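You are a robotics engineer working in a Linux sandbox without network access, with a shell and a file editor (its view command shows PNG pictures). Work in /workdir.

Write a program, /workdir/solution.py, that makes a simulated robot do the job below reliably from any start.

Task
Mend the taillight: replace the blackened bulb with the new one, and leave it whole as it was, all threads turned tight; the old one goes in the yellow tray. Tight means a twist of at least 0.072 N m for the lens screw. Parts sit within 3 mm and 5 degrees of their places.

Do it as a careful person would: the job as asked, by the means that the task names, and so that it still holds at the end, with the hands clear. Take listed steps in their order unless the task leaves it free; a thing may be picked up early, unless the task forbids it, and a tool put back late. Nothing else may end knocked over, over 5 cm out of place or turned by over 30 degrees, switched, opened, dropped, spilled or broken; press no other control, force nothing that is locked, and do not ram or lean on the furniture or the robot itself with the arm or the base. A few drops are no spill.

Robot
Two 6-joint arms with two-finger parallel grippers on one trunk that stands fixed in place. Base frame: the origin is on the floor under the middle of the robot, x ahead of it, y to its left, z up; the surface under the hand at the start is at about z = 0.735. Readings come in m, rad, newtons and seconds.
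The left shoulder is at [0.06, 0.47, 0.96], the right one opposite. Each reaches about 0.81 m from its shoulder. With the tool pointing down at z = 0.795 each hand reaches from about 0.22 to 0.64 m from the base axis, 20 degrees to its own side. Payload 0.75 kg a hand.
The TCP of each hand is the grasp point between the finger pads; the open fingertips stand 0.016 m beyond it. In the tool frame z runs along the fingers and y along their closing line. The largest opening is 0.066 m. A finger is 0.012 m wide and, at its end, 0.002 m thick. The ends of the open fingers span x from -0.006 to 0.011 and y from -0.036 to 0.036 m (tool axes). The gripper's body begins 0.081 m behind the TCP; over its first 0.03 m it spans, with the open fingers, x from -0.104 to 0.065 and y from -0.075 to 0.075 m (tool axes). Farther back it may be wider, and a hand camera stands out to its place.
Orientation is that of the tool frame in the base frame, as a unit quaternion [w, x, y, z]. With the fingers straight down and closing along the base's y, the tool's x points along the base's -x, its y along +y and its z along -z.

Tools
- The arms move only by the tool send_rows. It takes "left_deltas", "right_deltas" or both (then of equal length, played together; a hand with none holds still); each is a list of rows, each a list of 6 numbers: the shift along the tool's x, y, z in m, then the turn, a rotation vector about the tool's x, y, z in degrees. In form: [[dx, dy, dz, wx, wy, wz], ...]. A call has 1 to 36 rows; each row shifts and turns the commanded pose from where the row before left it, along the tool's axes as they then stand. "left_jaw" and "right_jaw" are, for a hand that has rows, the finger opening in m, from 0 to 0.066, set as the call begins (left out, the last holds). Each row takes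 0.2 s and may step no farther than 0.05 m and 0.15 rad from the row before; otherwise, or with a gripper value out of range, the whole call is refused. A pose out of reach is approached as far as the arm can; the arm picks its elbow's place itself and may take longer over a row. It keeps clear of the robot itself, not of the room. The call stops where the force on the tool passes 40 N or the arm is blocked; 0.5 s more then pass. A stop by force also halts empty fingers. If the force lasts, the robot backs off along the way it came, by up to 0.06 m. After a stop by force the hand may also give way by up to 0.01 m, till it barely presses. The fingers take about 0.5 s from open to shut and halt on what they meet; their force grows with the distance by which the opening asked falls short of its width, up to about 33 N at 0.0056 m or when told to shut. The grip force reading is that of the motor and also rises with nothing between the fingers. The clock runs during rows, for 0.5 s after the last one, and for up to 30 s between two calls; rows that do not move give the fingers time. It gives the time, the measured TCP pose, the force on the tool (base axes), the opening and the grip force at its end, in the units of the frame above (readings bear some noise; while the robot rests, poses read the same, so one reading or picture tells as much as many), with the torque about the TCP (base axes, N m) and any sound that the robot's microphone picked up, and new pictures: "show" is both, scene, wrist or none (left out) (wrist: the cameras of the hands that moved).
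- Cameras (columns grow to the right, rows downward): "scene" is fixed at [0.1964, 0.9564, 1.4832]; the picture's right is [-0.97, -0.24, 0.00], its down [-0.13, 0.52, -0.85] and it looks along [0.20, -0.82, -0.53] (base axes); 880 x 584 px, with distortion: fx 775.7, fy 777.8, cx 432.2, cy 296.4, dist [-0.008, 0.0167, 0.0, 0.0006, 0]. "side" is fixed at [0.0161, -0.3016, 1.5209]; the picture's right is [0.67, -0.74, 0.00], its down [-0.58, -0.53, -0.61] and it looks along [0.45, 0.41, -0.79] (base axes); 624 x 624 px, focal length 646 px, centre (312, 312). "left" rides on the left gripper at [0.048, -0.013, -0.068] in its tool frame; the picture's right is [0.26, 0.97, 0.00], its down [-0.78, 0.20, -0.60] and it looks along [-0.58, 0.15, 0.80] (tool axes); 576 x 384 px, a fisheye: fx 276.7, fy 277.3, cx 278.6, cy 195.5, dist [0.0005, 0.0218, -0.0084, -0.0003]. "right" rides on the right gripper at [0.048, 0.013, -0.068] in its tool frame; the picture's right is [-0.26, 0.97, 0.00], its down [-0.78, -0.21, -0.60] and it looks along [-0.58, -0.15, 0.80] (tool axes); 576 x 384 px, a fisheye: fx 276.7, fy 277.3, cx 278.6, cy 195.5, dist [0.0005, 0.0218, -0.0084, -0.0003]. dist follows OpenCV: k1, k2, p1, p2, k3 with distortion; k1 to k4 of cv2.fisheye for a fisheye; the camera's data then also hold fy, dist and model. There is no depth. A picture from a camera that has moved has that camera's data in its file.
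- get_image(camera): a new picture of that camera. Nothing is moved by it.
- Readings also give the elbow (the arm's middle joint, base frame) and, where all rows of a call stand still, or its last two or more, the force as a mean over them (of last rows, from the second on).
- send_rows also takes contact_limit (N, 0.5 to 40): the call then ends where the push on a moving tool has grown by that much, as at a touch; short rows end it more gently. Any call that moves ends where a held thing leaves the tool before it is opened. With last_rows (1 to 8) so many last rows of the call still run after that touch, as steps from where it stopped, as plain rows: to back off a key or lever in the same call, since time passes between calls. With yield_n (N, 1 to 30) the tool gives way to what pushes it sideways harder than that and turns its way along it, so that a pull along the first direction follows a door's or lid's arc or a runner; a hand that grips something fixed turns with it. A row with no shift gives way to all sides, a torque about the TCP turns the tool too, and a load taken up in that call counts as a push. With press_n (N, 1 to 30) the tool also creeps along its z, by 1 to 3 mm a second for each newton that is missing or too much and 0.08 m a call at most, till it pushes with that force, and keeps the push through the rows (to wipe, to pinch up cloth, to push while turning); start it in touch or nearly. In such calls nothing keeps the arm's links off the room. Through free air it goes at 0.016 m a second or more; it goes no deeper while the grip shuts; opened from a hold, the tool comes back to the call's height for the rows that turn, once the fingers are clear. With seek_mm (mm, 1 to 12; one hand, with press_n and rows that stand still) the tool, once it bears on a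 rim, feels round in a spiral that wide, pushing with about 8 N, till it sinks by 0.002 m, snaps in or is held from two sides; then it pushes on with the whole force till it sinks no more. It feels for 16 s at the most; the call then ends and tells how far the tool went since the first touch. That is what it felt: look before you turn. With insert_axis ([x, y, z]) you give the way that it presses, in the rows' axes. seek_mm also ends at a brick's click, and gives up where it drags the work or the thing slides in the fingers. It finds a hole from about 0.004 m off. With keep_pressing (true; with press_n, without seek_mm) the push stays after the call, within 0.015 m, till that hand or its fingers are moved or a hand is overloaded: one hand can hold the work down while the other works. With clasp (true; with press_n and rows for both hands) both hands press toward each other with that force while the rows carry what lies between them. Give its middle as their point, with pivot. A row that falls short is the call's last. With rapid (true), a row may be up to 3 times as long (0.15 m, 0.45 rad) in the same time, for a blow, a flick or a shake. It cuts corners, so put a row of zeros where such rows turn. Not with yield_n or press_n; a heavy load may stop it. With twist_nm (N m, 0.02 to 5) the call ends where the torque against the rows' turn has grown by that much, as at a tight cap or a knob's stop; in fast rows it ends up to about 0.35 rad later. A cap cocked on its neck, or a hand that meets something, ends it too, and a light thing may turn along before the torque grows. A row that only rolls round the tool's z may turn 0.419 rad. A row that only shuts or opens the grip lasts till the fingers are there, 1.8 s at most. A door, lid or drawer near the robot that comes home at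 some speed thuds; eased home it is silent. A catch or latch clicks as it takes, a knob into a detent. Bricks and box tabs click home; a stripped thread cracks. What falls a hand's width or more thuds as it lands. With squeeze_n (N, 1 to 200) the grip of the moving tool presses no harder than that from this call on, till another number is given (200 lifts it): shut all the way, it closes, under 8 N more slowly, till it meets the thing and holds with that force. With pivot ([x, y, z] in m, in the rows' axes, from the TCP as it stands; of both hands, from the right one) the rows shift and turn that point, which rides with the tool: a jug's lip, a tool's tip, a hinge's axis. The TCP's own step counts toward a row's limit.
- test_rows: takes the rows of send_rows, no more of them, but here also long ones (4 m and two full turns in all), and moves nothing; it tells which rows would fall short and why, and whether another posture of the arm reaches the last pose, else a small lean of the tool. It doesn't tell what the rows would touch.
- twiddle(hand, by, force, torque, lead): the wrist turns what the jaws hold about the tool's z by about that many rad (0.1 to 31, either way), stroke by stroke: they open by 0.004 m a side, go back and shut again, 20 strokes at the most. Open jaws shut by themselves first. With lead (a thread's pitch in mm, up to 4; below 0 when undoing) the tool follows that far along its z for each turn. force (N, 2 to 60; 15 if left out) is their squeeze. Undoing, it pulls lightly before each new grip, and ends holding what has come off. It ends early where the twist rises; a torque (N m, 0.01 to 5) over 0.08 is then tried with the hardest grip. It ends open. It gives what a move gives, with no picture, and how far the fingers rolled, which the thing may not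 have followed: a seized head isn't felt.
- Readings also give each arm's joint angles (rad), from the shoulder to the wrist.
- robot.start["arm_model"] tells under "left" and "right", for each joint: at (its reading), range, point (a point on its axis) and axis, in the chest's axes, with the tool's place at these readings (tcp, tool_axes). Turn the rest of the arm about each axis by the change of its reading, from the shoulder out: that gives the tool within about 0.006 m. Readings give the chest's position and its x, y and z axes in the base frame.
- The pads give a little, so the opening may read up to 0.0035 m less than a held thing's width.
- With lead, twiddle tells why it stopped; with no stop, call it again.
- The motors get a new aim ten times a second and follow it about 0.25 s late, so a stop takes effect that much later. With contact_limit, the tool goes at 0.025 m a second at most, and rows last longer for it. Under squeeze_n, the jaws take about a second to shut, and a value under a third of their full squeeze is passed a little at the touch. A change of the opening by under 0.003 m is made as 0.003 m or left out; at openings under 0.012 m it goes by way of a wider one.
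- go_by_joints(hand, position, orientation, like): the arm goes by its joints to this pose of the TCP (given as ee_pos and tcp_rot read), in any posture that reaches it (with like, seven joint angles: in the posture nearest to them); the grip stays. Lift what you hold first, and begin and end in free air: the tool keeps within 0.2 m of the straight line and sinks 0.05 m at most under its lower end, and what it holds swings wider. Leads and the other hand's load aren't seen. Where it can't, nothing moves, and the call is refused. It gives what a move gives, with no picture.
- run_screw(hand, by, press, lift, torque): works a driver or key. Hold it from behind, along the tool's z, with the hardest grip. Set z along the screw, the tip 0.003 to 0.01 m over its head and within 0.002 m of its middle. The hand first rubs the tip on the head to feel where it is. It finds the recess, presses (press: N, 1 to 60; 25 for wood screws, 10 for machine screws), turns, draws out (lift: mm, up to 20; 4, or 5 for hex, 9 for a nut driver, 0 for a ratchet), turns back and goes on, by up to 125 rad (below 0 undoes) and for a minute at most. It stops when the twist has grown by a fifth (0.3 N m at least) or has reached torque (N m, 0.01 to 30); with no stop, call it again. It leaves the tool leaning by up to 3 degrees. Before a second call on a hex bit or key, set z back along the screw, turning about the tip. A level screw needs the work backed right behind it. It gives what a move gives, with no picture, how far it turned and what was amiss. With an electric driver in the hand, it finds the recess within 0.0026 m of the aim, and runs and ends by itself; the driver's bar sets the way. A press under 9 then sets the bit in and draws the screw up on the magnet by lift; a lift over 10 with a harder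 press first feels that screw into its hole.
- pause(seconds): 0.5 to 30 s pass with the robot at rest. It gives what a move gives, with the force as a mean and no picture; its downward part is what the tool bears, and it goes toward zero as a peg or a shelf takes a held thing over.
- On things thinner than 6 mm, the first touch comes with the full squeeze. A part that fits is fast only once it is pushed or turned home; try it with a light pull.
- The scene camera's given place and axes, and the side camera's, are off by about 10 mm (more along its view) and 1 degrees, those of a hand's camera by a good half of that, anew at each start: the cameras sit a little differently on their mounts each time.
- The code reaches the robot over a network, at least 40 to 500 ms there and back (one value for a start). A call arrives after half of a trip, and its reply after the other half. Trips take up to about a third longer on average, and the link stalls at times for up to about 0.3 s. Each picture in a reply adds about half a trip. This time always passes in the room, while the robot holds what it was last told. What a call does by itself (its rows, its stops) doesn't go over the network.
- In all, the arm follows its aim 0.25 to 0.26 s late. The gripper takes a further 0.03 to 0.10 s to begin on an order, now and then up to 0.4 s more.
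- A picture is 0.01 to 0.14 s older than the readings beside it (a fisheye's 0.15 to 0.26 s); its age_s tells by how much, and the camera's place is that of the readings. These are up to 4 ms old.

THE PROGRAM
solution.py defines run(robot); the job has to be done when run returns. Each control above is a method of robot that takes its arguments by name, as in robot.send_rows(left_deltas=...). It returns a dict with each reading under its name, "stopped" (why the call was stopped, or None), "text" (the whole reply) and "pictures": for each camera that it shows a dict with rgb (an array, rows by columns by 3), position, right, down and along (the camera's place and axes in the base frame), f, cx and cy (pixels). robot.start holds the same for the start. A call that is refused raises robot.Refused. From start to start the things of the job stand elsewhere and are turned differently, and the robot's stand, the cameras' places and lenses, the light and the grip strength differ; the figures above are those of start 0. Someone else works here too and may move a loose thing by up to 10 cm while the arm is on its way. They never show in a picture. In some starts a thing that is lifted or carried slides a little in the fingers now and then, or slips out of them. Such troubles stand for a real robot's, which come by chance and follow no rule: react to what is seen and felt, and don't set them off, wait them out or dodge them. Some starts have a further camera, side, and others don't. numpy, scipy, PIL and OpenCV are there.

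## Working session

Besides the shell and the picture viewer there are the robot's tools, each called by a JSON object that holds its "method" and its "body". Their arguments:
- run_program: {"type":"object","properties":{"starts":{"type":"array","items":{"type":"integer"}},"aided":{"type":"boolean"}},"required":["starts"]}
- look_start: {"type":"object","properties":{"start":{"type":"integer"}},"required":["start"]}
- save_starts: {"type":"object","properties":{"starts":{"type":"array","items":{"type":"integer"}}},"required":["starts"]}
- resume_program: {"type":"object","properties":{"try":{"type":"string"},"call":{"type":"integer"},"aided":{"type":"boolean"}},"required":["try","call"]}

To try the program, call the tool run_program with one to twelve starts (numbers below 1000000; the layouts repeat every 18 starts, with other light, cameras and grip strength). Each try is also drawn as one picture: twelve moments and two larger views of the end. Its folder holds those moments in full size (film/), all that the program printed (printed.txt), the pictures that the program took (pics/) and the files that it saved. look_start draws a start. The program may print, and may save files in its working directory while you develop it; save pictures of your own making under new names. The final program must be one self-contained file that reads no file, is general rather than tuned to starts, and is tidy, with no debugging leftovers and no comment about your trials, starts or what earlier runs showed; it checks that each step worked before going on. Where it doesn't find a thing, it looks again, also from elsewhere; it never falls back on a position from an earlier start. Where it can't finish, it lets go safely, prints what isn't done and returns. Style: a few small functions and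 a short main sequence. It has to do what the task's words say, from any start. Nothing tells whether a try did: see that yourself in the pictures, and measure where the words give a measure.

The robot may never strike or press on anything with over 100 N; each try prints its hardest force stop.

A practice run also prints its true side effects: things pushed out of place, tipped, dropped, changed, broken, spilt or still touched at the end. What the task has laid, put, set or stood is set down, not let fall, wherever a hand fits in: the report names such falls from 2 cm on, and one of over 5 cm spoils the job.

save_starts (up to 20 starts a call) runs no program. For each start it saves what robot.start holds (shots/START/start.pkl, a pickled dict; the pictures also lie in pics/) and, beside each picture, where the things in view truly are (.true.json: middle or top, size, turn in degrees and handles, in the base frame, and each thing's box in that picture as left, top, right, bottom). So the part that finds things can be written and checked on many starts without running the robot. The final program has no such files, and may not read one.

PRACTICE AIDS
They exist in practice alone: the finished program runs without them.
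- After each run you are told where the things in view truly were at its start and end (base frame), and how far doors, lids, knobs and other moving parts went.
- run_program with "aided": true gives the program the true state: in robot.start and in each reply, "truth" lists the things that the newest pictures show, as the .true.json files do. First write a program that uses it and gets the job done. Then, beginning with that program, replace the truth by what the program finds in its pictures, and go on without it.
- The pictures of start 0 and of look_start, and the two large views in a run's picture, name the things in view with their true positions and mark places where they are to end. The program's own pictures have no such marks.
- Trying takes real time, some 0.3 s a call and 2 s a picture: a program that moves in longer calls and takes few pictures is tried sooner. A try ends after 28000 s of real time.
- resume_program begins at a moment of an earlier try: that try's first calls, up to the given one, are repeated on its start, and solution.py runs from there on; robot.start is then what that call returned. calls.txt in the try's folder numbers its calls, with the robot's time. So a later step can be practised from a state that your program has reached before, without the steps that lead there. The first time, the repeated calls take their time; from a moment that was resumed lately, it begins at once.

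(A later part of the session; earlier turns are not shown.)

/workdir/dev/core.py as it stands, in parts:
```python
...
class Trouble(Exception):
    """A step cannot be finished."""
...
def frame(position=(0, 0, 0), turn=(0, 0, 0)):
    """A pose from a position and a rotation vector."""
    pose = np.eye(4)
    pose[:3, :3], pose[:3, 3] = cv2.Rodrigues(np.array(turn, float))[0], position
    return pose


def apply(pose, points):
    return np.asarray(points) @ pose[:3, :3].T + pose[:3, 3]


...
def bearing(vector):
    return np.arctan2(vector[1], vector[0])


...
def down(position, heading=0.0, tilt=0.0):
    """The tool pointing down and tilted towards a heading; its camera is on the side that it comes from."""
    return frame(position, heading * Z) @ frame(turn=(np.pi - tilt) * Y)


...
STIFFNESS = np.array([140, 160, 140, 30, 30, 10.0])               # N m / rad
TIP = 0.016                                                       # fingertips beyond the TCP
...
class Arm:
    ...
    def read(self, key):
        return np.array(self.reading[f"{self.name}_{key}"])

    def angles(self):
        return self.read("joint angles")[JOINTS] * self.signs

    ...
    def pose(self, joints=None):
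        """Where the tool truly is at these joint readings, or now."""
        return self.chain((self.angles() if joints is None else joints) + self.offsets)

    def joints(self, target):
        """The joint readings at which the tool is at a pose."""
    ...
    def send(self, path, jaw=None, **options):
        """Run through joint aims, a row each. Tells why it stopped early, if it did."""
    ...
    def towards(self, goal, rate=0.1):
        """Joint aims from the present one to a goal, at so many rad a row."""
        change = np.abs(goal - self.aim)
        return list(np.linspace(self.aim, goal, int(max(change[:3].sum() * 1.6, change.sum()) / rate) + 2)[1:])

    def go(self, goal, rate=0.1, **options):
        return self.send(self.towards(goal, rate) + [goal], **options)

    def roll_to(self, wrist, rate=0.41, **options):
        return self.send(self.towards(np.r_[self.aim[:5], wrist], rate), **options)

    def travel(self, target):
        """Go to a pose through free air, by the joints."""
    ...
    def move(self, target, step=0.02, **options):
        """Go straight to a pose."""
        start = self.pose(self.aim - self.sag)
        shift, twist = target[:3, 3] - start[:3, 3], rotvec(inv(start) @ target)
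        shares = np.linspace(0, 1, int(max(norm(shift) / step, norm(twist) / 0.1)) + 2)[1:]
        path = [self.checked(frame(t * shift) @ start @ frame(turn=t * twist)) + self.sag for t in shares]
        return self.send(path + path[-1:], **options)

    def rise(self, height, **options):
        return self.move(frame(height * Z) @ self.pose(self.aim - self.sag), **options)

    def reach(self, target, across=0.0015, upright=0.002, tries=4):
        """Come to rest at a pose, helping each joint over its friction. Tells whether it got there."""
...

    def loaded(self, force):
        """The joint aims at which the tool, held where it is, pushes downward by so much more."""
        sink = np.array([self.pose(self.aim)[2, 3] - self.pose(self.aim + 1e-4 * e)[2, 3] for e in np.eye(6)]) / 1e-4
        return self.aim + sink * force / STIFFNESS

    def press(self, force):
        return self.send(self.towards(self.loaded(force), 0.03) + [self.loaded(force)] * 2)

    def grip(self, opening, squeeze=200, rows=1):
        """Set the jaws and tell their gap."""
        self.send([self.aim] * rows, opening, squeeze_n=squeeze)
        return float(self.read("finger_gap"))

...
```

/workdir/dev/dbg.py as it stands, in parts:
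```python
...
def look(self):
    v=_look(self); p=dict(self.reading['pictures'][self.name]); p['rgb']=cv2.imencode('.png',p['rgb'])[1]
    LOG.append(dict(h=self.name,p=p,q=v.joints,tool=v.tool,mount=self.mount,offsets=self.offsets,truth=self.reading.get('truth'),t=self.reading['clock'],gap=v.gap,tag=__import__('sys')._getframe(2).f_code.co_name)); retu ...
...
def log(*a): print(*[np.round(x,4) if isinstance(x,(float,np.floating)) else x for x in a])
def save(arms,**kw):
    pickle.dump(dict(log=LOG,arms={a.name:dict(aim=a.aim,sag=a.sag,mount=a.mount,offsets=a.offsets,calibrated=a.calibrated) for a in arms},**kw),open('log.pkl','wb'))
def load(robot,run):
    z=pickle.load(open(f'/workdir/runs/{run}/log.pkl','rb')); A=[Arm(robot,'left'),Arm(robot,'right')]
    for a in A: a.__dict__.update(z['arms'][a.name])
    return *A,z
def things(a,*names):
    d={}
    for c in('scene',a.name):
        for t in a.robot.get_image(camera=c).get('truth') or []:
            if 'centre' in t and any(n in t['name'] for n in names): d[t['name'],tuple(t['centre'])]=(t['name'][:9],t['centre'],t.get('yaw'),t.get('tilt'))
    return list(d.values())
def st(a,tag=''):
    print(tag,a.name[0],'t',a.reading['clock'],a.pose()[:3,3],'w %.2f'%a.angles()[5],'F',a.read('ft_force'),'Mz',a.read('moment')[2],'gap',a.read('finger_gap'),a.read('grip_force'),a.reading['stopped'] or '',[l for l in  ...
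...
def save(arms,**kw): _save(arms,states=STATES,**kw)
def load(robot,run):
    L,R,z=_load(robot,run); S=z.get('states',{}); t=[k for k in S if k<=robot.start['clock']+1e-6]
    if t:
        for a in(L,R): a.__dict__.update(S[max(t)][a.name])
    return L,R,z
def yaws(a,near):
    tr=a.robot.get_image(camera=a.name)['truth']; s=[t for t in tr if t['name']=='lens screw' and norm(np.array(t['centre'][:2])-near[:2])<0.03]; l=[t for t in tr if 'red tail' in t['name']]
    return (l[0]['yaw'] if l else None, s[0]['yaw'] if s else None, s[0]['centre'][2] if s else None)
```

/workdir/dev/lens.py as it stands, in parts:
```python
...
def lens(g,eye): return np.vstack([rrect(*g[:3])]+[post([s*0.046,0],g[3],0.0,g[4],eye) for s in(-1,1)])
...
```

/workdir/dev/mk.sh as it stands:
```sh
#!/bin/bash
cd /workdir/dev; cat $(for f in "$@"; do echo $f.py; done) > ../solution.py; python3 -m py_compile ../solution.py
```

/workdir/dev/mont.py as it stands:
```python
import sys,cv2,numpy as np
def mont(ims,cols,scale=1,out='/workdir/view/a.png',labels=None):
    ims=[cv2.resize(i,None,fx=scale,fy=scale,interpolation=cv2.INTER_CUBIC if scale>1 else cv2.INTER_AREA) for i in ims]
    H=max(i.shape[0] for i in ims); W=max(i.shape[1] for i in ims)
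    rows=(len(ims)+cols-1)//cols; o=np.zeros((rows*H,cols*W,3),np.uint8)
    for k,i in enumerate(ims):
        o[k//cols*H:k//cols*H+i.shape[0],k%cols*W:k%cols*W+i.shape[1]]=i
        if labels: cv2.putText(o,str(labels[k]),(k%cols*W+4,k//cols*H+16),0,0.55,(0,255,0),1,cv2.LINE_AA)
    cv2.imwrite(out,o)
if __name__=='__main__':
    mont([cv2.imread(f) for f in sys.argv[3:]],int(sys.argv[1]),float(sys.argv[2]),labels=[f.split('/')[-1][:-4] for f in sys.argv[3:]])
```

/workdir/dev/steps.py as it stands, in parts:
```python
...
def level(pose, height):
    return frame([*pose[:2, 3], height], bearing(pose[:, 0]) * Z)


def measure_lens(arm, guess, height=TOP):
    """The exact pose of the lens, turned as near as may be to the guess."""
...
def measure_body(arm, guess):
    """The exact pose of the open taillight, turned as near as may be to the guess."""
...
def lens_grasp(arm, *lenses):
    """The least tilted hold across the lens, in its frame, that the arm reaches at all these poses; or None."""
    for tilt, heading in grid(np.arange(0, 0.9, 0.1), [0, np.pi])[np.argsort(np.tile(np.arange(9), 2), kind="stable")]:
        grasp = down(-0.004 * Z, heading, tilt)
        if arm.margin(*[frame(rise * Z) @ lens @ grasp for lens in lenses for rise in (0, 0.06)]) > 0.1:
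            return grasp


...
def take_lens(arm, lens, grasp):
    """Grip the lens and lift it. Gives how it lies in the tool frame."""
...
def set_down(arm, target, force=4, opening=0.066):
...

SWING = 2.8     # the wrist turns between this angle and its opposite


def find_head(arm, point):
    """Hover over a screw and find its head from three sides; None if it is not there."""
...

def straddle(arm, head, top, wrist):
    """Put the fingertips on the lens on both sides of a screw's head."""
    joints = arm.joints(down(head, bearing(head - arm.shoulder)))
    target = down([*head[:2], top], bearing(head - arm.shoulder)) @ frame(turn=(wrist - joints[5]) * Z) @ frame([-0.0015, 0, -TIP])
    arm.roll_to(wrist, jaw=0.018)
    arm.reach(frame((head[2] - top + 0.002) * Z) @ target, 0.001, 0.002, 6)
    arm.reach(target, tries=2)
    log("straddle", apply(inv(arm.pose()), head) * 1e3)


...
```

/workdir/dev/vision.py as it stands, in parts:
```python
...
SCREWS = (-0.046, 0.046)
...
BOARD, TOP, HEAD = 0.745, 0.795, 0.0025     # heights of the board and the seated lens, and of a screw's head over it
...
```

{"method": "resume_program", "body": {"try": "036_start1", "call": 145, "aided": true}}

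```text
start 1: the program ran to its end; ended at 228 s after 2 calls; force stops 0; side effects: tail screw0 is still touched; picture: runs/040_start1/film.png
truly, at the start (base frame, m): taillight body middle [0.406, 0.06, 0.767], turned -76.0 degrees; red tail lens middle [0.413, 0.061, 0.773], turned -76.0 degrees; new bulb middle [0.348, -0.147, 0.754], turned 75.0 degrees; lens screw middle [0.402, 0.106, 0.787], turned -76.0 degrees; lens screw middle [0.423, 0.017, 0.787], turned -76.0 degrees; yellow tray top [0.425, 0.221, 0.749], turned -90.0 degrees; yellow tray middle [0.425, 0.221, 0.76], turned -90.0 degrees; orange cross screwdriver middle [0.272, -0.118, 0.76], turned -90.0 degrees; taillight parts board middle [0.364, 0.022, 0.746], turned -90.0 degrees; taillight leaflet middle [0.719, 0.061, 0.868], turned -101.0 degrees; orange work shirt middle [0.589, 0.495, 0.781], its own corners (two of the hem, then the upper outer ends) [[0.549, 0.535, 0.737], [0.483, 0.46, 0.737], [0.605, 0.435, 0.736], [0.513, 0.601, 0.736]], the middle of its top edge [0.59, 0.497, 0.737], 12% lying open
truly, at the end (base frame, m): taillight body middle [0.335, 0.026, 0.767], turned -89.0 degrees; red tail lens middle [0.342, 0.026, 0.773], turned -89.0 degrees; new bulb middle [0.348, -0.147, 0.754], turned 75.0 degrees; lens screw middle [0.341, 0.072, 0.788], turned -132.0 degrees; lens screw middle [0.343, -0.02, 0.787], turned -89.0 degrees; yellow tray top [0.425, 0.221, 0.749], turned -90.0 degrees; taillight parts board middle [0.364, 0.022, 0.746], turned -90.0 degrees; yellow tray middle [0.425, 0.221, 0.76], turned -90.0 degrees; orange cross screwdriver middle [0.272, -0.118, 0.76], turned -90.0 degrees; taillight leaflet middle [0.719, 0.061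, 0.868], turned -101.0 degrees
 l t 226.9 [0.3426 0.0775 0.8104] w -2.79 F [ 0.8 -1.6  9.1] Mz -0.01 gap 0.008 31.0  
(-89.0, -132.0, 0.788)
clock: 226.9
left_ee_pos: [0.339, 0.0705, 0.81]
left_tcp_rot: [-0.021, 0.775, -0.631, 0.017]
left_ft_force: [0.8, -1.6, 9.1]
left_moment: [0.17, 0.05, -0.01]
left_finger_gap: 0.008
left_grip_force: 31.0
left_joint angles: [0.981, 0.641, 0.0, 1.477, -0.059, 1.007, 2.787]
left_elbow: [0.1859, 0.2811, 1.165]
right_ee_pos: [0.2097, -0.3861, 0.997]
right_tcp_rot: [-0.024, -0.243, 0.97, -0.003]
right_ft_force: [0.6, 0.0, 0.8]
right_moment: [0.03, -0.01, 0.04]
right_finger_gap: 0.0654
right_grip_force: 0.1
right_joint angles: [0.504, -0.581, 0.0, 2.309, 0.005, 1.464, 0.01]
right_elbow: [-0.041, -0.5248, 1.243]
left joints allow a turn about the tool's z of: [5.76, -0.175]
chest position: [-0.0001, -0.0001, 0.9601]
chest axes: [[1.0, 0.0, 0.0001], [0.0, 1.0, 0.0], [-0.0001, 0.0, 1.0]]
```

```bash
cd /workdir/dev
python3 - <<'E'
s=open('steps.py').read()
i=s.index('def straddle(')
s=s[:i]+'''def lift_off(arm, rest):
    """Pull upward from a resting aim, harder and harder, until the fingertips have just left the lens."""
    height = arm.pose()[2, 3]
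    for force in np.arange(2, 20, 1.5):
        arm.send([arm.loaded(-force, rest)] * 2)
        if arm.pose()[2, 3] > height + 0.0008:
            log("   lift", force, (arm.pose()[2, 3] - height) * 1e3)
            return


def turn_screw(arm, head, way, strokes):
    """Turn a screw with the fingertips; way 1 tightens, -1 undoes. Tells whether every stroke had hold of it.

    The tips press on the lens while they turn, which keeps the taillight still, and leave it to go back."""
    target = down([*head[:2], TOP], bearing(head - arm.shoulder))
    target = target @ frame([0, 0, -TIP], (-way * SWING - arm.joints(target)[5]) * Z) @ frame(-0.0015 * X)
    arm.roll_to(-way * SWING, jaw=0.018)
    arm.reach(frame(0.003 * Z) @ target, 0.001, 0.002, 6)
    rest = arm.joints(target) + arm.sag
    for _ in range(strokes):
        arm.roll_to(-way * SWING)
        z = arm.pose()[2, 3]
        arm.send([arm.loaded(4, rest)] + [arm.loaded(8, rest)] * 2)
        gap = arm.grip(0)
        log("stroke", (z - TOP - TIP) * 1e3, apply(inv(arm.pose()), head) * 1e3, gap * 1e3, arm.read("ft_force"))
        if gap > 0.003:
            arm.roll_to(way * SWING)
        log("   ", arm.aim[5] - arm.angles()[5], arm.read("finger_gap"), yaws(arm, head))
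        arm.grip(0.018)
        lift_off(arm, np.r_[rest[:5], arm.aim[5]])
        if gap <= 0.003:
            break
    arm.rise(0.04)
    return gap > 0.003
'''
open('steps.py','w').write(s)
s=open('core.py').read()
s=s.replace('''    def loaded(self, force):
        """The joint aims at which the tool, held where it is, pushes downward by so much more."""
        sink = np.array([self.pose(self.aim)[2, 3] - self.pose(self.aim + 1e-4 * e)[2, 3] for e in np.eye(6)]) / 1e-4
        return self.aim + sink * force / STIFFNESS

    def press(self, force):
        return self.send(self.towards(self.loaded(force), 0.03) + [self.loaded(force)] * 2)
''','''    def loaded(self, force, aim):
        """The joint aims at which the tool, held where it is, pushes downward by so much more than at this aim."""
        sink = np.array([self.pose()[2, 3] - self.pose(self.angles() + 1e-4 * e)[2, 3] for e in np.eye(6)]) / 1e-4
        return aim + sink * force / STIFFNESS

    def press(self, force):
        return self.go(self.loaded(force, self.aim), 0.03)
''')
open('core.py','w').write(s)
E
cat > t8.py <<'E'
def run(robot):
    L,R,z=load(robot,'036_start1'); a=L; lens=frame([0.3436,0.0308,0.795],np.radians(-88.46)*Z)
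    a.travel(frame(0.01*Z)@a.pose())
    for x in SCREWS:
        head=find_head(a,apply(lens,[x,0,HEAD])); turn_screw(a,head,-1,10); find_head(a,apply(lens,[x,0,HEAD+0.005]))
    save([L,R],head=head,lens=lens)
E
./mk.sh core vision steps dbg t8
```

```text
(no output)
```

{"method": "resume_program", "body": {"try": "036_start1", "call": 135, "aided": true}}

```text
start 1: the program crashed; ended at 397 s after 117 calls; force stops 0; side effects: none; picture: runs/041_start1/film.png
truly, at the start (base frame, m): taillight body middle [0.406, 0.06, 0.767], turned -76.0 degrees; red tail lens middle [0.413, 0.061, 0.773], turned -76.0 degrees; new bulb middle [0.348, -0.147, 0.754], turned 75.0 degrees; lens screw middle [0.402, 0.106, 0.787], turned -76.0 degrees; lens screw middle [0.423, 0.017, 0.787], turned -76.0 degrees; yellow tray top [0.425, 0.221, 0.749], turned -90.0 degrees; yellow tray middle [0.425, 0.221, 0.76], turned -90.0 degrees; orange cross screwdriver middle [0.272, -0.118, 0.76], turned -90.0 degrees; taillight parts board middle [0.364, 0.022, 0.746], turned -90.0 degrees; taillight leaflet middle [0.719, 0.061, 0.868], turned -101.0 degrees; orange work shirt middle [0.589, 0.495, 0.781], its own corners (two of the hem, then the upper outer ends) [[0.549, 0.535, 0.737], [0.483, 0.46, 0.737], [0.605, 0.435, 0.736], [0.513, 0.601, 0.736]], the middle of its top edge [0.59, 0.497, 0.737], 12% lying open
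truly, at the end (base frame, m): taillight body middle [0.376, 0.061, 0.767], turned -43.0 degrees; red tail lens middle [0.381, 0.066, 0.773], turned -43.0 degrees; new bulb middle [0.348, -0.147, 0.754], turned 75.0 degrees; lens screw middle [0.348, 0.097, 0.792], turned -97.0 degrees; lens screw middle [0.414, 0.034, 0.787], turned -43.0 degrees; yellow tray top [0.425, 0.221, 0.749], turned -90.0 degrees; taillight parts board middle [0.364, 0.022, 0.746], turned -90.0 degrees; orange cross screwdriver middle [0.272, -0.118, 0.76], turned -90.0 degrees; yellow tray middle [0.425, 0.221, 0.76], turned -90.0 degrees; taillight leaflet middle [0.719, 0.061, 0.868], turned -101.0 degrees; yellow patch lead middle [0.514, -0.515, 0.737]
head [ 1.0252 -0.437  -1.1937] 0.3222 [0.6094 0.8923 0.7572]
stroke 3.2555 [ 2.2544  0.951  14.7519] 7.2 [ 1.1 -0.8 14.9]
    -0.013 0.0072 (-89.0, -133.0, 0.788)
   lift 2.0 2.5694
stroke 2.6471 [ 0.65    0.2148 14.1385] 8.0 [-1.2  2.3 10.2]
    -0.009 0.008 (-91.0, -174.0, 0.788)
   lift 3.5 3.6113
stroke 3.1693 [ 2.2932  0.1088 13.7885] 8.0 [ 2.6 -3.2 12. ]
    -0.013 0.008 (-89.0, 146.0, 0.789)
   lift 3.5 1.7955
stroke 4.1376 [ 1.0945  1.4814 14.0761] 8.0 [-0.5  2.  12.2]
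    -0.009 0.008 (-88.0, 106.0, 0.79)
   lift 3.5 1.7924
stroke 3.1645 [ 1.9401  1.0146 14.0429] 8.0 [ 1.6 -2.4 13.2]
    -0.011 0.008 (-85.0, 65.0, 0.79)
   lift 3.5 1.7908
stroke 3.6893 [ 1.4231  0.7662 14.0759] 8.0 [ 1.1 -2.4 12.2]
    -0.011 0.008 (-81.0, 26.0, 0.791)
   lift 2.0 1.5409
stroke 1.6762 [ 1.7275  1.3013 14.244 ] 8.0 [ 3.2 -2.7 13. ]
    -0.013 0.008 (-75.0, -14.0, 0.792)
   lift 3.5 2.2453
stroke 2.652 [ 1.5795  0.6332 13.7917] 8.0 [-1.4  2.  11.1]
    -0.021 0.008 (-61.0, -70.0, 0.792)
   lift 3.5 1.0177
stroke 2.6449 [ 2.7158  0.1638 14.2428] 8.0 [ 1.  -1.9 12.9]
    0.0 0.0 (-38.0, -92.0, 0.792)
   lift 2.0 3.9438
stroke 5.6125 [ 0.8812 -0.5449 15.0215] 0.0 [-0.6  0.1  2.7]
    0.0004 0.0 (-43.0, -97.0, 0.792)
   lift 2.0 3.8982
head [-2.0156 -0.9989 10.8138] 6.1448 [0.0119 0.0203 0.0179]
head [-2.6062  3.2729  8.3837] 8.1942 [0.0079 0.0067 0.0032]
Traceback (most recent call last):
  File "solution.py", line 854, in run
    head=find_head(a,apply(lens,[x,0,HEAD])); turn_screw(a,head,-1,10); find_head(a,apply(lens,[x,0,HEAD+0.005]))
                                              ~~~~~~~~~~^^^^^^^^^^^^^^
  File "solution.py", line 788, in turn_screw
    target = down([*head[:2], TOP], bearing(head - arm.shoulder))
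                    ~~~~^^^^
TypeError: 'NoneType' object is not subscriptable
```

```bash
cd /workdir/dev; python3 - <<'E'
s=open('steps.py').read()
i=s.index('def lift_off(')
s=s[:i]+'''def lift_off(arm, floor):
    """Pull upward, harder and harder, until the fingertips have just left the lens; then hold still."""
    rest = arm.aim
    for force in np.arange(1.5, 20, 1.5):
        if arm.pose()[2, 3] > floor + 0.001:
            break
        arm.send([arm.loaded(-force, rest)] * 2)
    log("   lift", force, (arm.pose()[2, 3] - floor) * 1e3)
    arm.send([arm.loaded(2.5 - force, rest) if force > 2 else rest])


def turn_screw(arm, head, way, strokes):
    """Turn a screw with the fingertips; way 1 tightens, -1 undoes. Tells whether every stroke had hold of it.

    The tips press on the lens while they turn, which keeps the taillight still, and leave it to go back."""
    target = down([*head[:2], TOP], bearing(head - arm.shoulder))
    target = target @ frame([0, 0, -TIP], (-way * SWING - arm.joints(target)[5]) * Z) @ frame(-0.001 * X)
    arm.roll_to(-way * SWING, jaw=0.018)
    arm.reach(frame(0.003 * Z) @ target, 0.001, 0.002, 6)
    for stroke in range(strokes):
        deep = stroke < 3
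        rest = arm.aim if not deep else arm.joints(target) + arm.sag
        if deep:
            arm.send([arm.loaded(4, rest)] + [arm.loaded(8, rest)] * 3)
            floor = arm.pose()[2, 3]
        gap = arm.grip(0)
        arm.send([arm.loaded(6, rest)])
        log("stroke", (arm.pose()[2, 3] - floor) * 1e3, apply(inv(arm.pose()), head) * 1e3, gap * 1e3, arm.read("ft_force"))
        if gap > 0.003:
            arm.roll_to(way * SWING)
        log("   ", (arm.pose()[2, 3] - floor) * 1e3, arm.aim[5] - arm.angles()[5], arm.read("finger_gap"), yaws(arm, head))
        arm.send([np.r_[rest[:5], arm.aim[5]]] * 2, 0.018)
        lift_off(arm, floor)
        if gap <= 0.003:
            break
        arm.roll_to(-way * SWING)
    arm.rise(0.04)
    return gap > 0.003
'''
open('steps.py','w').write(s)
E
./mk.sh core vision steps dbg t8
```

```text
(no output)
```

{"method": "resume_program", "body": {"try": "036_start1", "call": 135, "aided": true}}

```text
start 1: the program ran to its end; ended at 533 s after 203 calls; force stops 0; side effects: none; picture: runs/042_start1/film.png
truly, at the start (base frame, m): taillight body middle [0.406, 0.06, 0.767], turned -76.0 degrees; red tail lens middle [0.413, 0.061, 0.773], turned -76.0 degrees; new bulb middle [0.348, -0.147, 0.754], turned 75.0 degrees; lens screw middle [0.402, 0.106, 0.787], turned -76.0 degrees; lens screw middle [0.423, 0.017, 0.787], turned -76.0 degrees; yellow tray top [0.425, 0.221, 0.749], turned -90.0 degrees; yellow tray middle [0.425, 0.221, 0.76], turned -90.0 degrees; orange cross screwdriver middle [0.272, -0.118, 0.76], turned -90.0 degrees; taillight parts board middle [0.364, 0.022, 0.746], turned -90.0 degrees; taillight leaflet middle [0.719, 0.061, 0.868], turned -101.0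 degrees; orange work shirt middle [0.589, 0.495, 0.781], its own corners (two of the hem, then the upper outer ends) [[0.549, 0.535, 0.737], [0.483, 0.46, 0.737], [0.605, 0.435, 0.736], [0.513, 0.601, 0.736]], the middle of its top edge [0.59, 0.497, 0.737], 12% lying open
truly, at the end (base frame, m): taillight body middle [0.345, 0.026, 0.767], turned -86.0 degrees; red tail lens middle [0.352, 0.027, 0.774], turned -86.0 degrees; new bulb middle [0.348, -0.147, 0.754], turned 75.0 degrees; lens screw middle [0.348, 0.073, 0.792], turned -131.0 degrees; lens screw middle [0.355, -0.02, 0.792], turned 0.0 degrees; yellow tray top [0.425, 0.221, 0.749], turned -90.0 degrees; taillight parts board middle [0.364, 0.022, 0.746], turned -90.0 degrees; orange cross screwdriver middle [0.272, -0.118, 0.76], turned -90.0 degrees; yellow tray middle [0.425, 0.221, 0.76], turned -90.0 degrees; taillight leaflet middle [0.719, 0.061, 0.868], turned -101.0 degrees; yellow patch lead middle [0.514, -0.515, 0.737]
   0.8356 -0.007 0.0072 (-90.0, -134.0, 0.788)
   lift 3.0 1.4095
stroke 0.4842 [ 1.3491  0.0013 14.451 ] 8.0 [-0.4  1.2  7.1]
    -0.0228 -0.009 0.008 (-91.0, -175.0, 0.788)
   lift 3.0 2.8071
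stroke 0.0005 [ 1.5787  1.1215 13.6793] 8.0 [0.5 0.5 8.1]
    0.2637 -0.004 0.008 (-92.0, 145.0, 0.789)
   lift 3.0 2.0588
stroke 2.7713 [-0.1336 -0.0752 16.4511] 8.0 [ 2.4 -3.5 11.1]
    2.7705 -0.002 0.008 (-92.0, 105.0, 0.79)
   lift 1.5 1.3163
stroke 1.3162 [ 0.3937 -0.0344 14.997 ] 8.0 [ 1.2 -0.2  5.6]
    2.0583 -0.004 0.008 (-92.0, 66.0, 0.79)
   lift 1.5 2.0898
stroke 1.8048 [-0.5375 -0.4664 15.4808] 8.0 [ 2.9 -3.8 11.4]
    2.7769 -0.006 0.008 (-92.0, 27.0, 0.791)
   lift 1.5 1.5736
stroke 0.8027 [ 0.4382 -0.4187 14.4829] 8.0 [ 4.1 -5.1  8.8]
    1.7407 -0.006 0.008 (-92.0, -13.0, 0.792)
   lift 3.0 2.0602
stroke 3.0294 [ 0.0084 -0.7484 16.7083] 8.0 [ 2.4 -3.3  8. ]
    3.0317 -0.004 0.008 (-91.0, -52.0, 0.792)
   lift 3.0 2.6071
stroke 2.0644 [-0.5106 -1.3994 15.7351] 7.6 [ 2.6 -3.   5.7]
    2.2544 -0.006 0.0076 (-91.0, -92.0, 0.792)
   lift 1.5 2.2553
stroke 3.0317 [ 0.1226 -1.5145 16.7043] 8.0 [ 1.4 -2.3  6.7]
    2.7718 -0.007 0.008 (-89.0, -131.0, 0.792)
   lift 1.5 1.2856
head [-1.7204 -0.0784 -1.6163] 0.1104 [0.6005 0.9009 0.6225]
head [ 0.2522  0.2093 -1.7064] 0.3388 [0.5948 0.8758 0.6549]
stroke 0.0 [ 1.7631 -0.1758 14.7965] 7.6 [0.6 0.5 9.2]
    0.2486 -0.009 0.008 (-89.0, -129.0, 0.788)
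   lift 3.0 3.706
stroke 1.1229 [ 0.8266 -0.6148 15.3759] 8.0 [ 0.1 -1.1  7.4]
    1.126 -0.009 0.008 (-89.0, -169.0, 0.788)
   lift 3.0 2.5942
stroke -0.2591 [ 1.3417 -0.1453 14.5635] 8.0 [-0.1  0.3 10.4]
    0.5513 -0.009 0.008 (-93.0, 149.0, 0.789)
   lift 3.0 2.5944
stroke 2.5532 [-0.1217 -1.5143 17.3735] 7.6 [ 3.7 -6.3 12.9]
    3.39 -0.009 0.0076 (-93.0, 108.0, 0.79)
   lift 3.0 3.141
stroke 1.6927 [-0.659  -1.2994 16.5103] 8.0 [ 1.7 -2.4  9.3]
    3.144 -0.014 0.008 (-93.0, 68.0, 0.79)
   lift 1.5 1.4416
stroke 2.5671 [-0.0216 -2.25   17.3886] 8.0 [ 3.6 -7.1 11.5]
    2.264 -0.004 0.008 (-93.0, 28.0, 0.791)
   lift 1.5 2.3336
stroke 1.4416 [-0.388  -1.1793 16.2647] 8.0 [ 2.2 -5.4 11.9]
    1.1121 -0.009 0.008 (-93.0, -11.0, 0.792)
   lift 1.5 1.6864
stroke 2.2689 [-0.8995 -1.1852 17.0857] 8.0 [ 3.2 -5.9 13. ]
    2.5517 -0.011 0.008 (-92.0, -51.0, 0.792)
   lift 1.5 2.8818
stroke -0.0271 [ 1.4573 -1.5596 14.8006] 0.0 [ 0.2 -1.3  5.9]
    -0.0271 0.004 0.0 (-87.0, -7.0, 0.792)
   lift 3.0 1.7057
head [-2.1242 -1.2546 10.7562] 11.6426 [0.0192 0.0047 0.0148]
```

```bash
cd /workdir/dev; ls ../runs/042_start1/pics | grep -c png; python3 - <<'E'
import glob,cv2
from mont import mont
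f=sorted(glob.glob('/workdir/runs/042_start1/pics/*left*.png')); print(len(f),f[-1])
f=f[-31:]
mont([cv2.imread(x)[90:210,215:345] for x in f],8,1.9,labels=[x.split('/')[-1][:3] for x in f])
E
```

```text
32
32 /workdir/runs/042_start1/pics/387_left.png
```

View /workdir/view/a.png

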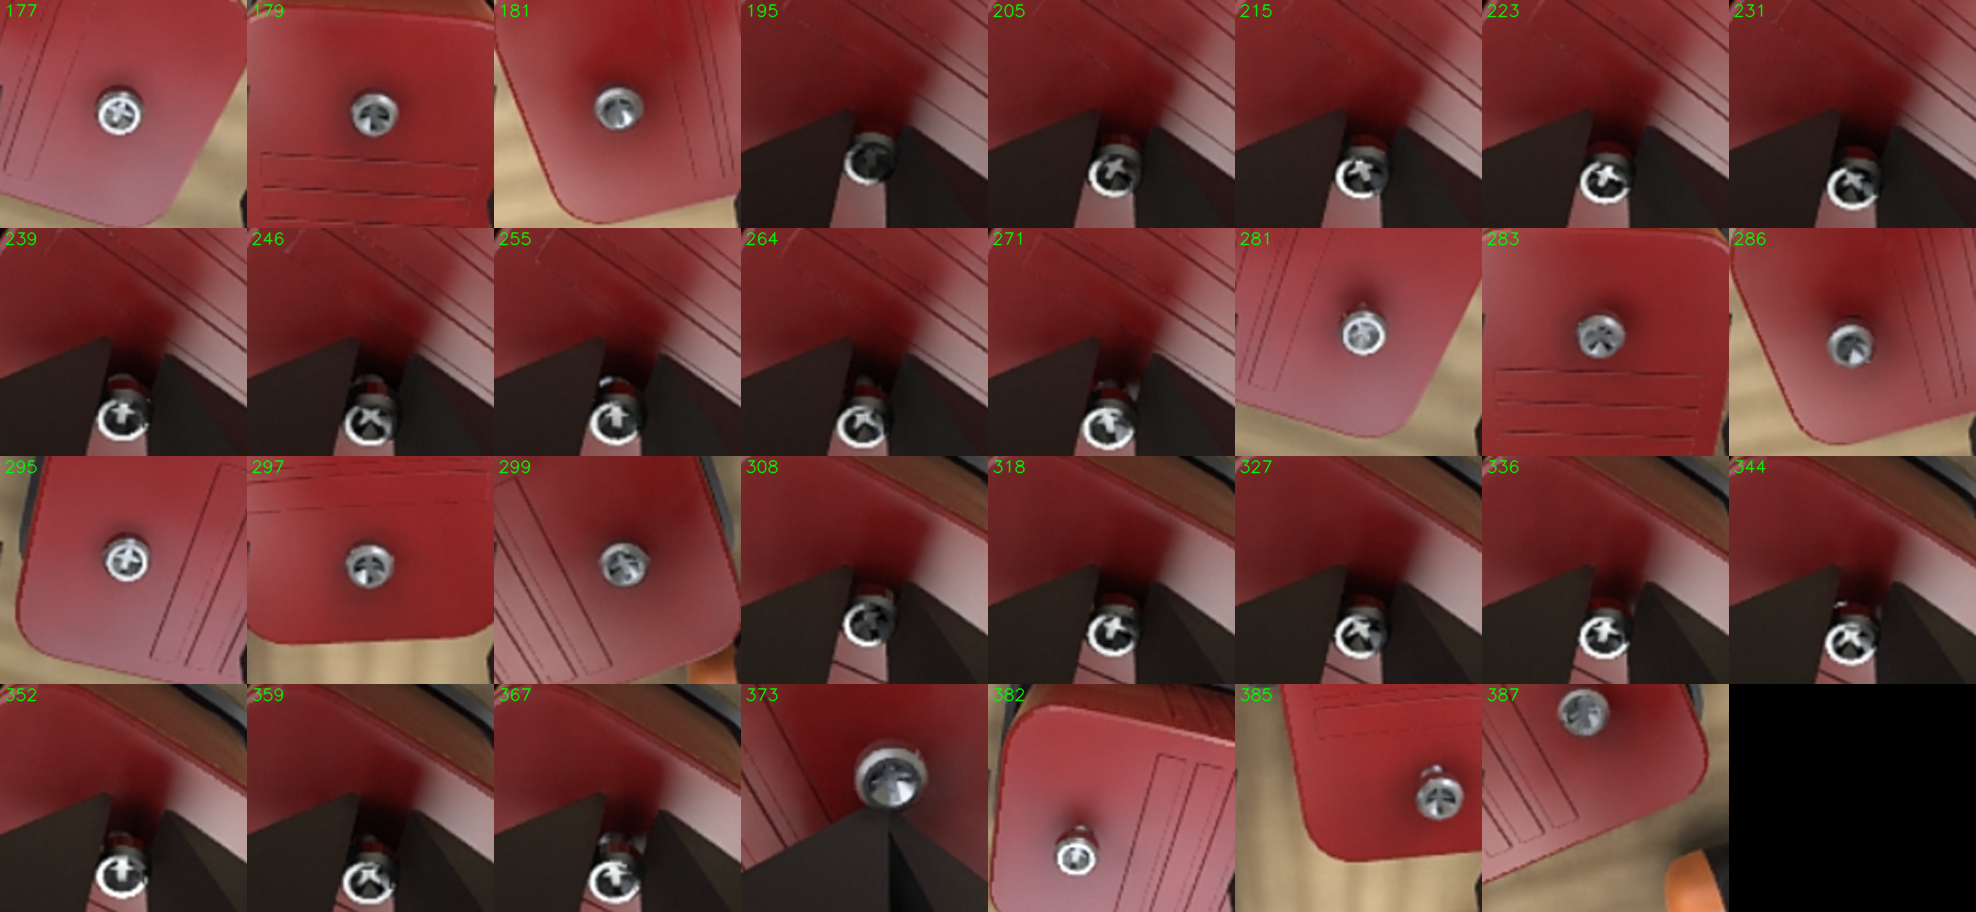

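```bash
cd /workdir/dev; tail -24 ../runs/042_start1/calls.txt | tr '\n' ';'; cat > t9.py <<'E'
def run(robot):
    L,R,z=load(robot,'042_start1'); a=L; st(a); print(things(a,'screw','red tail','body')[:4]); rest=a.aim
    for w in np.linspace(-2.8,2.8,8)[1:]:
        a.roll_to(w); a.look(); print('%.2f'%w,a.pose()[:3,3],a.read('finger_gap'),[(t['name'][:5],t['centre'],t['yaw'],t.get('tilt')) for t in a.reading['truth'] if t['name'] in('lens screw','red tail lens')])
    save([L,R])
E
./mk.sh core vision steps dbg t9
```

```text
315 499.6 s send_rows;316 500.7 s send_rows;317 501.6 s send_rows;318 505.2 s send_rows;319 505.4 s get_image;320 506.7 s send_rows;321 507.6 s send_rows;322 511.2 s send_rows;323 512.3 s send_rows;324 513.2 s send_rows;325 513.5 s get_image;326 514.7 s send_rows;327 515.8 s send_rows;328 516.8 s send_rows;329 518.5 s send_rows;330 519.7 s send_rows;331 522.6 s go_by_joints;332 524.3 s send_rows;333 525.8 s send_rows;334 527.0 s send_rows;335 528.8 s send_rows;336 530.0 s send_rows;337 531.8 s send_rows;338 533.0 s send_rows;
```

{"method": "resume_program", "body": {"try": "042_start1", "call": 321, "aided": true}}

```text
start 1: the program ran to its end; ended at 525 s after 16 calls; force stops 0; side effects: none; picture: runs/043_start1/film.png
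truly, at the start (base frame, m): taillight body middle [0.406, 0.06, 0.767], turned -76.0 degrees; red tail lens middle [0.413, 0.061, 0.773], turned -76.0 degrees; new bulb middle [0.348, -0.147, 0.754], turned 75.0 degrees; lens screw middle [0.402, 0.106, 0.787], turned -76.0 degrees; lens screw middle [0.423, 0.017, 0.787], turned -76.0 degrees; yellow tray top [0.425, 0.221, 0.749], turned -90.0 degrees; yellow tray middle [0.425, 0.221, 0.76], turned -90.0 degrees; orange cross screwdriver middle [0.272, -0.118, 0.76], turned -90.0 degrees; taillight parts board middle [0.364, 0.022, 0.746], turned -90.0 degrees; taillight leaflet middle [0.719, 0.061, 0.868], turned -101.0 degrees; orange work shirt middle [0.589, 0.495, 0.781], its own corners (two of the hem, then the upper outer ends) [[0.549, 0.535, 0.737], [0.483, 0.46, 0.737], [0.605, 0.435, 0.736], [0.513, 0.601, 0.736]], the middle of its top edge [0.59, 0.497, 0.737], 12% lying open
truly, at the end (base frame, m): taillight body middle [0.334, 0.03, 0.767], turned -92.0 degrees; red tail lens middle [0.341, 0.03, 0.774], turned -92.0 degrees; new bulb middle [0.348, -0.147, 0.754], turned 75.0 degrees; lens screw middle [0.342, 0.076, 0.792], turned -136.0 degrees; lens screw middle [0.338, -0.016, 0.792], turned -51.0 degrees; yellow tray top [0.425, 0.221, 0.749], turned -90.0 degrees; taillight parts board middle [0.364, 0.022, 0.746], turned -90.0 degrees; orange cross screwdriver middle [0.272, -0.118, 0.76], turned -90.0 degrees; yellow tray middle [0.425, 0.221, 0.76], turned -90.0 degrees; taillight leaflet middle [0.719, 0.061, 0.868], turned -101.0 degrees; yellow patch lead middle [0.514, -0.515, 0.737]
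 l t 507.6 [ 0.3437 -0.0167  0.8135] w -2.80 F [-1.8  2.3  0.3] Mz 0.01 gap 0.0179 0.0  
[('taillight', [0.334, 0.03, 0.767], -92.0, 0), ('red tail ', [0.341, 0.03, 0.774], -92.0, 0), ('lens scre', [0.342, 0.076, 0.792], -136.0, 0), ('lens scre', [0.338, -0.016, 0.792], -51.0, 0)]
-2.00 [ 0.3448 -0.017   0.8135] 0.0179 [('red t', [0.341, 0.03, 0.774], -92.0, 0), ('lens ', [0.342, 0.076, 0.792], -136.0, 0), ('lens ', [0.338, -0.016, 0.792], -51.0, 0)]
-1.20 [ 0.3441 -0.0158  0.8121] 0.0179 [('red t', [0.341, 0.03, 0.774], -92.0, 0), ('lens ', [0.342, 0.076, 0.792], -136.0, 0), ('lens ', [0.338, -0.016, 0.792], -51.0, 0)]
-0.40 [ 0.344  -0.0156  0.8115] 0.0179 [('red t', [0.341, 0.03, 0.774], -92.0, 0), ('lens ', [0.342, 0.076, 0.792], -136.0, 0), ('lens ', [0.338, -0.016, 0.792], -51.0, 0)]
0.40 [ 0.3444 -0.0156  0.8121] 0.0179 [('red t', [0.341, 0.03, 0.774], -92.0, 0), ('lens ', [0.342, 0.076, 0.792], -136.0, 0), ('lens ', [0.338, -0.016, 0.792], -51.0, 0)]
1.20 [ 0.3448 -0.0163  0.8123] 0.0179 [('red t', [0.341, 0.03, 0.774], -92.0, 0), ('lens ', [0.342, 0.076, 0.792], -136.0, 0), ('lens ', [0.338, -0.016, 0.792], -51.0, 0)]
2.00 [ 0.3448 -0.0163  0.8123] 0.0179 [('red t', [0.341, 0.03, 0.774], -92.0, 0), ('lens ', [0.342, 0.076, 0.792], -136.0, 0), ('lens ', [0.338, -0.016, 0.792], -51.0, 0)]
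2.80 [ 0.3445 -0.0158  0.8117] 0.0179 [('red t', [0.341, 0.03, 0.774], -92.0, 0), ('lens ', [0.342, 0.076, 0.792], -136.0, 0), ('lens ', [0.338, -0.016, 0.792], -51.0, 0)]
```

```bash
cd /workdir/dev
python3 - <<'E'
s=open('steps.py').read()
i=s.index('def lift_off(')
s=s[:i]+'''def straddle(arm, head, wrist):
    """Bring the open fingertips down round a screw's head. Gives the TCP's height at which they touch the lens."""
    target = down([*head[:2], TOP + CLEAR], bearing(head - arm.shoulder))
    target = target @ frame([0, 0, -TIP], (wrist - arm.joints(target)[5]) * Z) @ frame(-0.001 * X)
    arm.roll_to(wrist, jaw=0.018)
    arm.reach(target, 0.001, 0.002, 6)
    clear = arm.aim
    arm.press(11)
    floor = arm.pose()[2, 3]
    arm.go(clear)
    leave_lens(arm, floor)
    return floor


def leave_lens(arm, floor):
    for _ in range(10):
        if arm.pose()[2, 3] > floor + 0.0015:
            return
        arm.send([arm.loaded(-1.5, arm.aim)] * 2)


def stroke(arm, floor, angle, deep):
    """Turn a screw's head by an angle and go back. Gives the gap on the head and how far the wrist lagged.

    Pressing down keeps the taillight from turning along. A deep grip, with the tips on the lens, holds best;
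    but they drag the lens as they turn, so otherwise they keep clear of it."""
    z0 = arm.pose()[2, 3]
    clear = arm.loaded(np.clip(400 * (arm.pose()[2, 3] - floor - CLEAR), -1, 1), arm.aim)
    if deep:
        arm.send([arm.loaded(6, clear)] + [arm.loaded(12, clear)] * 3)
    gap, lag = arm.grip(0), 0
    z1 = arm.pose()[2, 3]
    if gap > 0.005:
        arm.send([arm.loaded(9, clear)])
        arm.roll_to(clear[5] + angle, 0.41 if abs(angle) > 2 else 0.2)
        lag = (arm.aim[5] - arm.angles()[5]) * np.sign(angle)
    log("stroke", int(deep), (np.array([z0, z1, arm.pose()[2, 3]]) - floor).round(4) * 1e3, gap * 1e3, lag, yaws(arm, arm.pose()[:3, 3]) if WATCH else "")
    arm.send([np.r_[clear[:5], arm.aim[5]]] * 2, 0.018)
    leave_lens(arm, floor)
    arm.roll_to(clear[5])
    return gap, lag


def undo_screw(arm, lens, x):
    """Turn a screw out of its post; it stays in the lens. Gives the lens's pose."""
    for attempt in range(5):
        head = find_head(arm, apply(lens, [x, 0, HEAD + 0.002]))
        if head is None:
            lens = level(measure_lens(arm, lens), TOP)
            continue
        floor, raised = straddle(arm, head, SWING), head[2] - TOP - HEAD
        while raised < 0.0062 and stroke(arm, floor, -2 * SWING, raised < 0.0014)[0] > 0.005:
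            raised += 0.00062
        arm.rise(0.04)
        if raised >= 0.0062:
            return lens
    raise Trouble("a lens screw does not come loose")
'''
s=s.replace('''SWING = 2.8     # the wrist turns between this angle and its opposite
''','''SWING = 2.8        # the wrist turns between this angle and its opposite
CLEAR = 0.0035     # height of the fingertips over the lens when they are not to touch it
''')
open('steps.py','w').write(s)
E
echo "WATCH=True" >> dbg.py
cat > t8.py <<'E'
def run(robot):
    L,R,z=load(robot,'036_start1'); a=L; lens=frame([0.3436,0.0308,0.795],np.radians(-88.46)*Z)
    a.travel(frame(0.01*Z)@a.pose())
    try:
        for x in SCREWS: lens=undo_screw(a,lens,x)
        for x in SCREWS: find_head(a,apply(lens,[x,0,HEAD+0.005]))
        lens=level(measure_lens(a,lens),TOP); goal=frame([0.32,0.38,0.778],-np.pi/2*Z); g=lens_grasp(a,lens,goal); print(g)
        target=goal@inv(take_lens(a,lens,g)); print(things(a,'red tail','body','screw')); a.rise(0.03); a.move(frame(0.09*Z)@target); set_down(a,target); print(things(a,'red tail','body','screw'))
        body=measure_body(a,lens)
    except Trouble as e: print('TROUBLE',e)
    finally: save([L,R],lens=lens,goal=goal,body=body)
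E
./mk.sh core vision steps dbg t8
```

```text
(no output)
```

{"method": "resume_program", "body": {"try": "036_start1", "call": 135, "aided": true}}

```text
start 1: the program crashed; ended at 549 s after 216 calls; force stops 0; side effects: none; picture: runs/044_start1/film.png
truly, at the start (base frame, m): taillight body middle [0.406, 0.06, 0.767], turned -76.0 degrees; red tail lens middle [0.413, 0.061, 0.773], turned -76.0 degrees; new bulb middle [0.348, -0.147, 0.754], turned 75.0 degrees; lens screw middle [0.402, 0.106, 0.787], turned -76.0 degrees; lens screw middle [0.423, 0.017, 0.787], turned -76.0 degrees; yellow tray top [0.425, 0.221, 0.749], turned -90.0 degrees; yellow tray middle [0.425, 0.221, 0.76], turned -90.0 degrees; orange cross screwdriver middle [0.272, -0.118, 0.76], turned -90.0 degrees; taillight parts board middle [0.364, 0.022, 0.746], turned -90.0 degrees; taillight leaflet middle [0.719, 0.061, 0.868], turned -101.0 degrees; orange work shirt middle [0.589, 0.495, 0.781], its own corners (two of the hem, then the upper outer ends) [[0.549, 0.535, 0.737], [0.483, 0.46, 0.737], [0.605, 0.435, 0.736], [0.513, 0.601, 0.736]], the middle of its top edge [0.59, 0.497, 0.737], 12% lying open
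truly, at the end (base frame, m): taillight body middle [0.366, 0.089, 0.767], turned 38.0 degrees; red tail lens middle [0.362, 0.094, 0.774], turned 38.0 degrees; new bulb middle [0.348, -0.147, 0.755], turned 75.0 degrees; lens screw middle [0.325, 0.066, 0.792], turned -27.0 degrees; lens screw middle [0.398, 0.122, 0.79], turned -129.0 degrees; yellow tray top [0.422, 0.237, 0.749], turned -100.0 degrees; yellow tray middle [0.422, 0.237, 0.76], turned -100.0 degrees; taillight parts board middle [0.364, 0.022, 0.746], turned -90.0 degrees; orange cross screwdriver middle [0.267, -0.125, 0.76], turned -123.0 degrees; taillight leaflet middle [0.719, 0.061, 0.868], turned -101.0 degrees; orange work shirt middle [0.589, 0.495, 0.781], its own corners (two of the hem, then the upper outer ends) [[0.549, 0.535, 0.737], [0.483, 0.46, 0.737], [0.605, 0.435, 0.736], [0.513, 0.601, 0.736]], the middle of its top edge [0.59, 0.497, 0.737], 12% lying open; yellow patch lead middle [0.514, -0.515, 0.737]
head [ 0.6948 -0.8736 -3.1781] 0.1284 [0.6045 0.9259 0.7521]
stroke 1 [ 1.7 -0.1  0.3] 8.0 0.0097 (-87.0, -134.0, 0.788)
stroke 1 [3.5 0.8 1.3] 8.0 0.0067 (-86.0, -175.0, 0.788)
stroke 1 [3.1 0.3 0.8] 8.0 0.0097 (-83.0, 143.0, 0.789)
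stroke 1 [4.6 0.5 0.8] 8.0 0.0097 (-82.0, 100.0, 0.79)
stroke 1 [3.5 0.5 0.8] 8.0 0.0077 (-80.0, 60.0, 0.79)
stroke 0 [4.1 4.1 5.2] 7.2 0.0097 (-78.0, 21.0, 0.791)
stroke 0 [6.5 6.5 6.5] 3.4 0 (-77.0, 19.0, 0.791)
head [-4.1932  0.6176  0.9327] 0.3804 [0.5941 0.8467 0.5668]
stroke 0 [2.7 2.7 3.7] 8.0 0.0071 (-77.0, -21.0, 0.792)
stroke 0 [6.4 6.5 6.1] 7.6 0.0051 (-75.0, -71.0, 0.792)
stroke 0 [7.  7.4 7.4] 0.0 0 (-73.0, -93.0, 0.792)
head [-9.3619  1.405   0.9845] 0.3091 [0.6365 0.5564 0.2912]
stroke 0 [1.7 1.7 0.4] 8.0 0.0184 (-167.0, 177.0, 0.792)
stroke 0 [4.2 4.2 1.4] 8.0 0.0144 (35.0, 19.0, 0.792)
stroke 0 [6.6 6.6 0.4] 7.2 -0.0 (36.0, -28.0, 0.792)
stroke 0 [11.8 12.3 12.3] 0.0 0 (37.0, -28.0, 0.792)
head [-2.6518  0.1435 15.3955] 3.8681 [ 0.0161  0.018  -0.0144]
lens left 0.4625 [0.3353 0.023  0.8025] -87.806 [ 3.7679 -3.46  ]
lens left 0.8311 [0.3645 0.095  0.7941] -141.7839 [0.0135 0.0841]
head [ 0.834   0.1151 -2.7916] 0.3199 [0.5507 1.0103 0.6594]
stroke 1 [2.3 0.6 0.7] 8.0 0.0123 (36.0, -4.0, 0.788)
stroke 1 [3.8 0.7 0.7] 8.0 0.0103 (37.0, -44.0, 0.788)
stroke 1 [6.8 0.2 0.7] 8.0 0.0033 (38.0, -83.0, 0.789)
stroke 1 [ 5.8 -0.3  0.7] 8.0 0.0103 (39.0, -125.0, 0.79)
stroke 0 [6.  9.1 9.1] 0.0 0 (38.0, -129.0, 0.79)
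TROUBLE a lens screw does not come loose
Traceback (most recent call last):
  File "solution.py", line 885, in run
    finally: save([L,R],lens=lens,goal=goal,body=body)
                                       ^^^^
UnboundLocalError: cannot access local variable 'goal' where it is not associated with a value
```

```bash
cd /workdir; head -14 runs/044_start1/printed.txt; tail -1 runs/044_start1/calls.txt
```

```text
head [ 0.6948 -0.8736 -3.1781] 0.1284 [0.6045 0.9259 0.7521]
stroke 1 [ 1.7 -0.1  0.3] 8.0 0.0097 (-87.0, -134.0, 0.788)
stroke 1 [3.5 0.8 1.3] 8.0 0.0067 (-86.0, -175.0, 0.788)
stroke 1 [3.1 0.3 0.8] 8.0 0.0097 (-83.0, 143.0, 0.789)
stroke 1 [4.6 0.5 0.8] 8.0 0.0097 (-82.0, 100.0, 0.79)
stroke 1 [3.5 0.5 0.8] 8.0 0.0077 (-80.0, 60.0, 0.79)
stroke 0 [4.1 4.1 5.2] 7.2 0.0097 (-78.0, 21.0, 0.791)
stroke 0 [6.5 6.5 6.5] 3.4 0 (-77.0, 19.0, 0.791)
head [-4.1932  0.6176  0.9327] 0.3804 [0.5941 0.8467 0.5668]
stroke 0 [2.7 2.7 3.7] 8.0 0.0071 (-77.0, -21.0, 0.792)
stroke 0 [6.4 6.5 6.1] 7.6 0.0051 (-75.0, -71.0, 0.792)
stroke 0 [7.  7.4 7.4] 0.0 0 (-73.0, -93.0, 0.792)
head [-9.3619  1.405   0.9845] 0.3091 [0.6365 0.5564 0.2912]
stroke 0 [1.7 1.7 0.4] 8.0 0.0184 (-167.0, 177.0, 0.792)
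351 548.4 s send_rows
```

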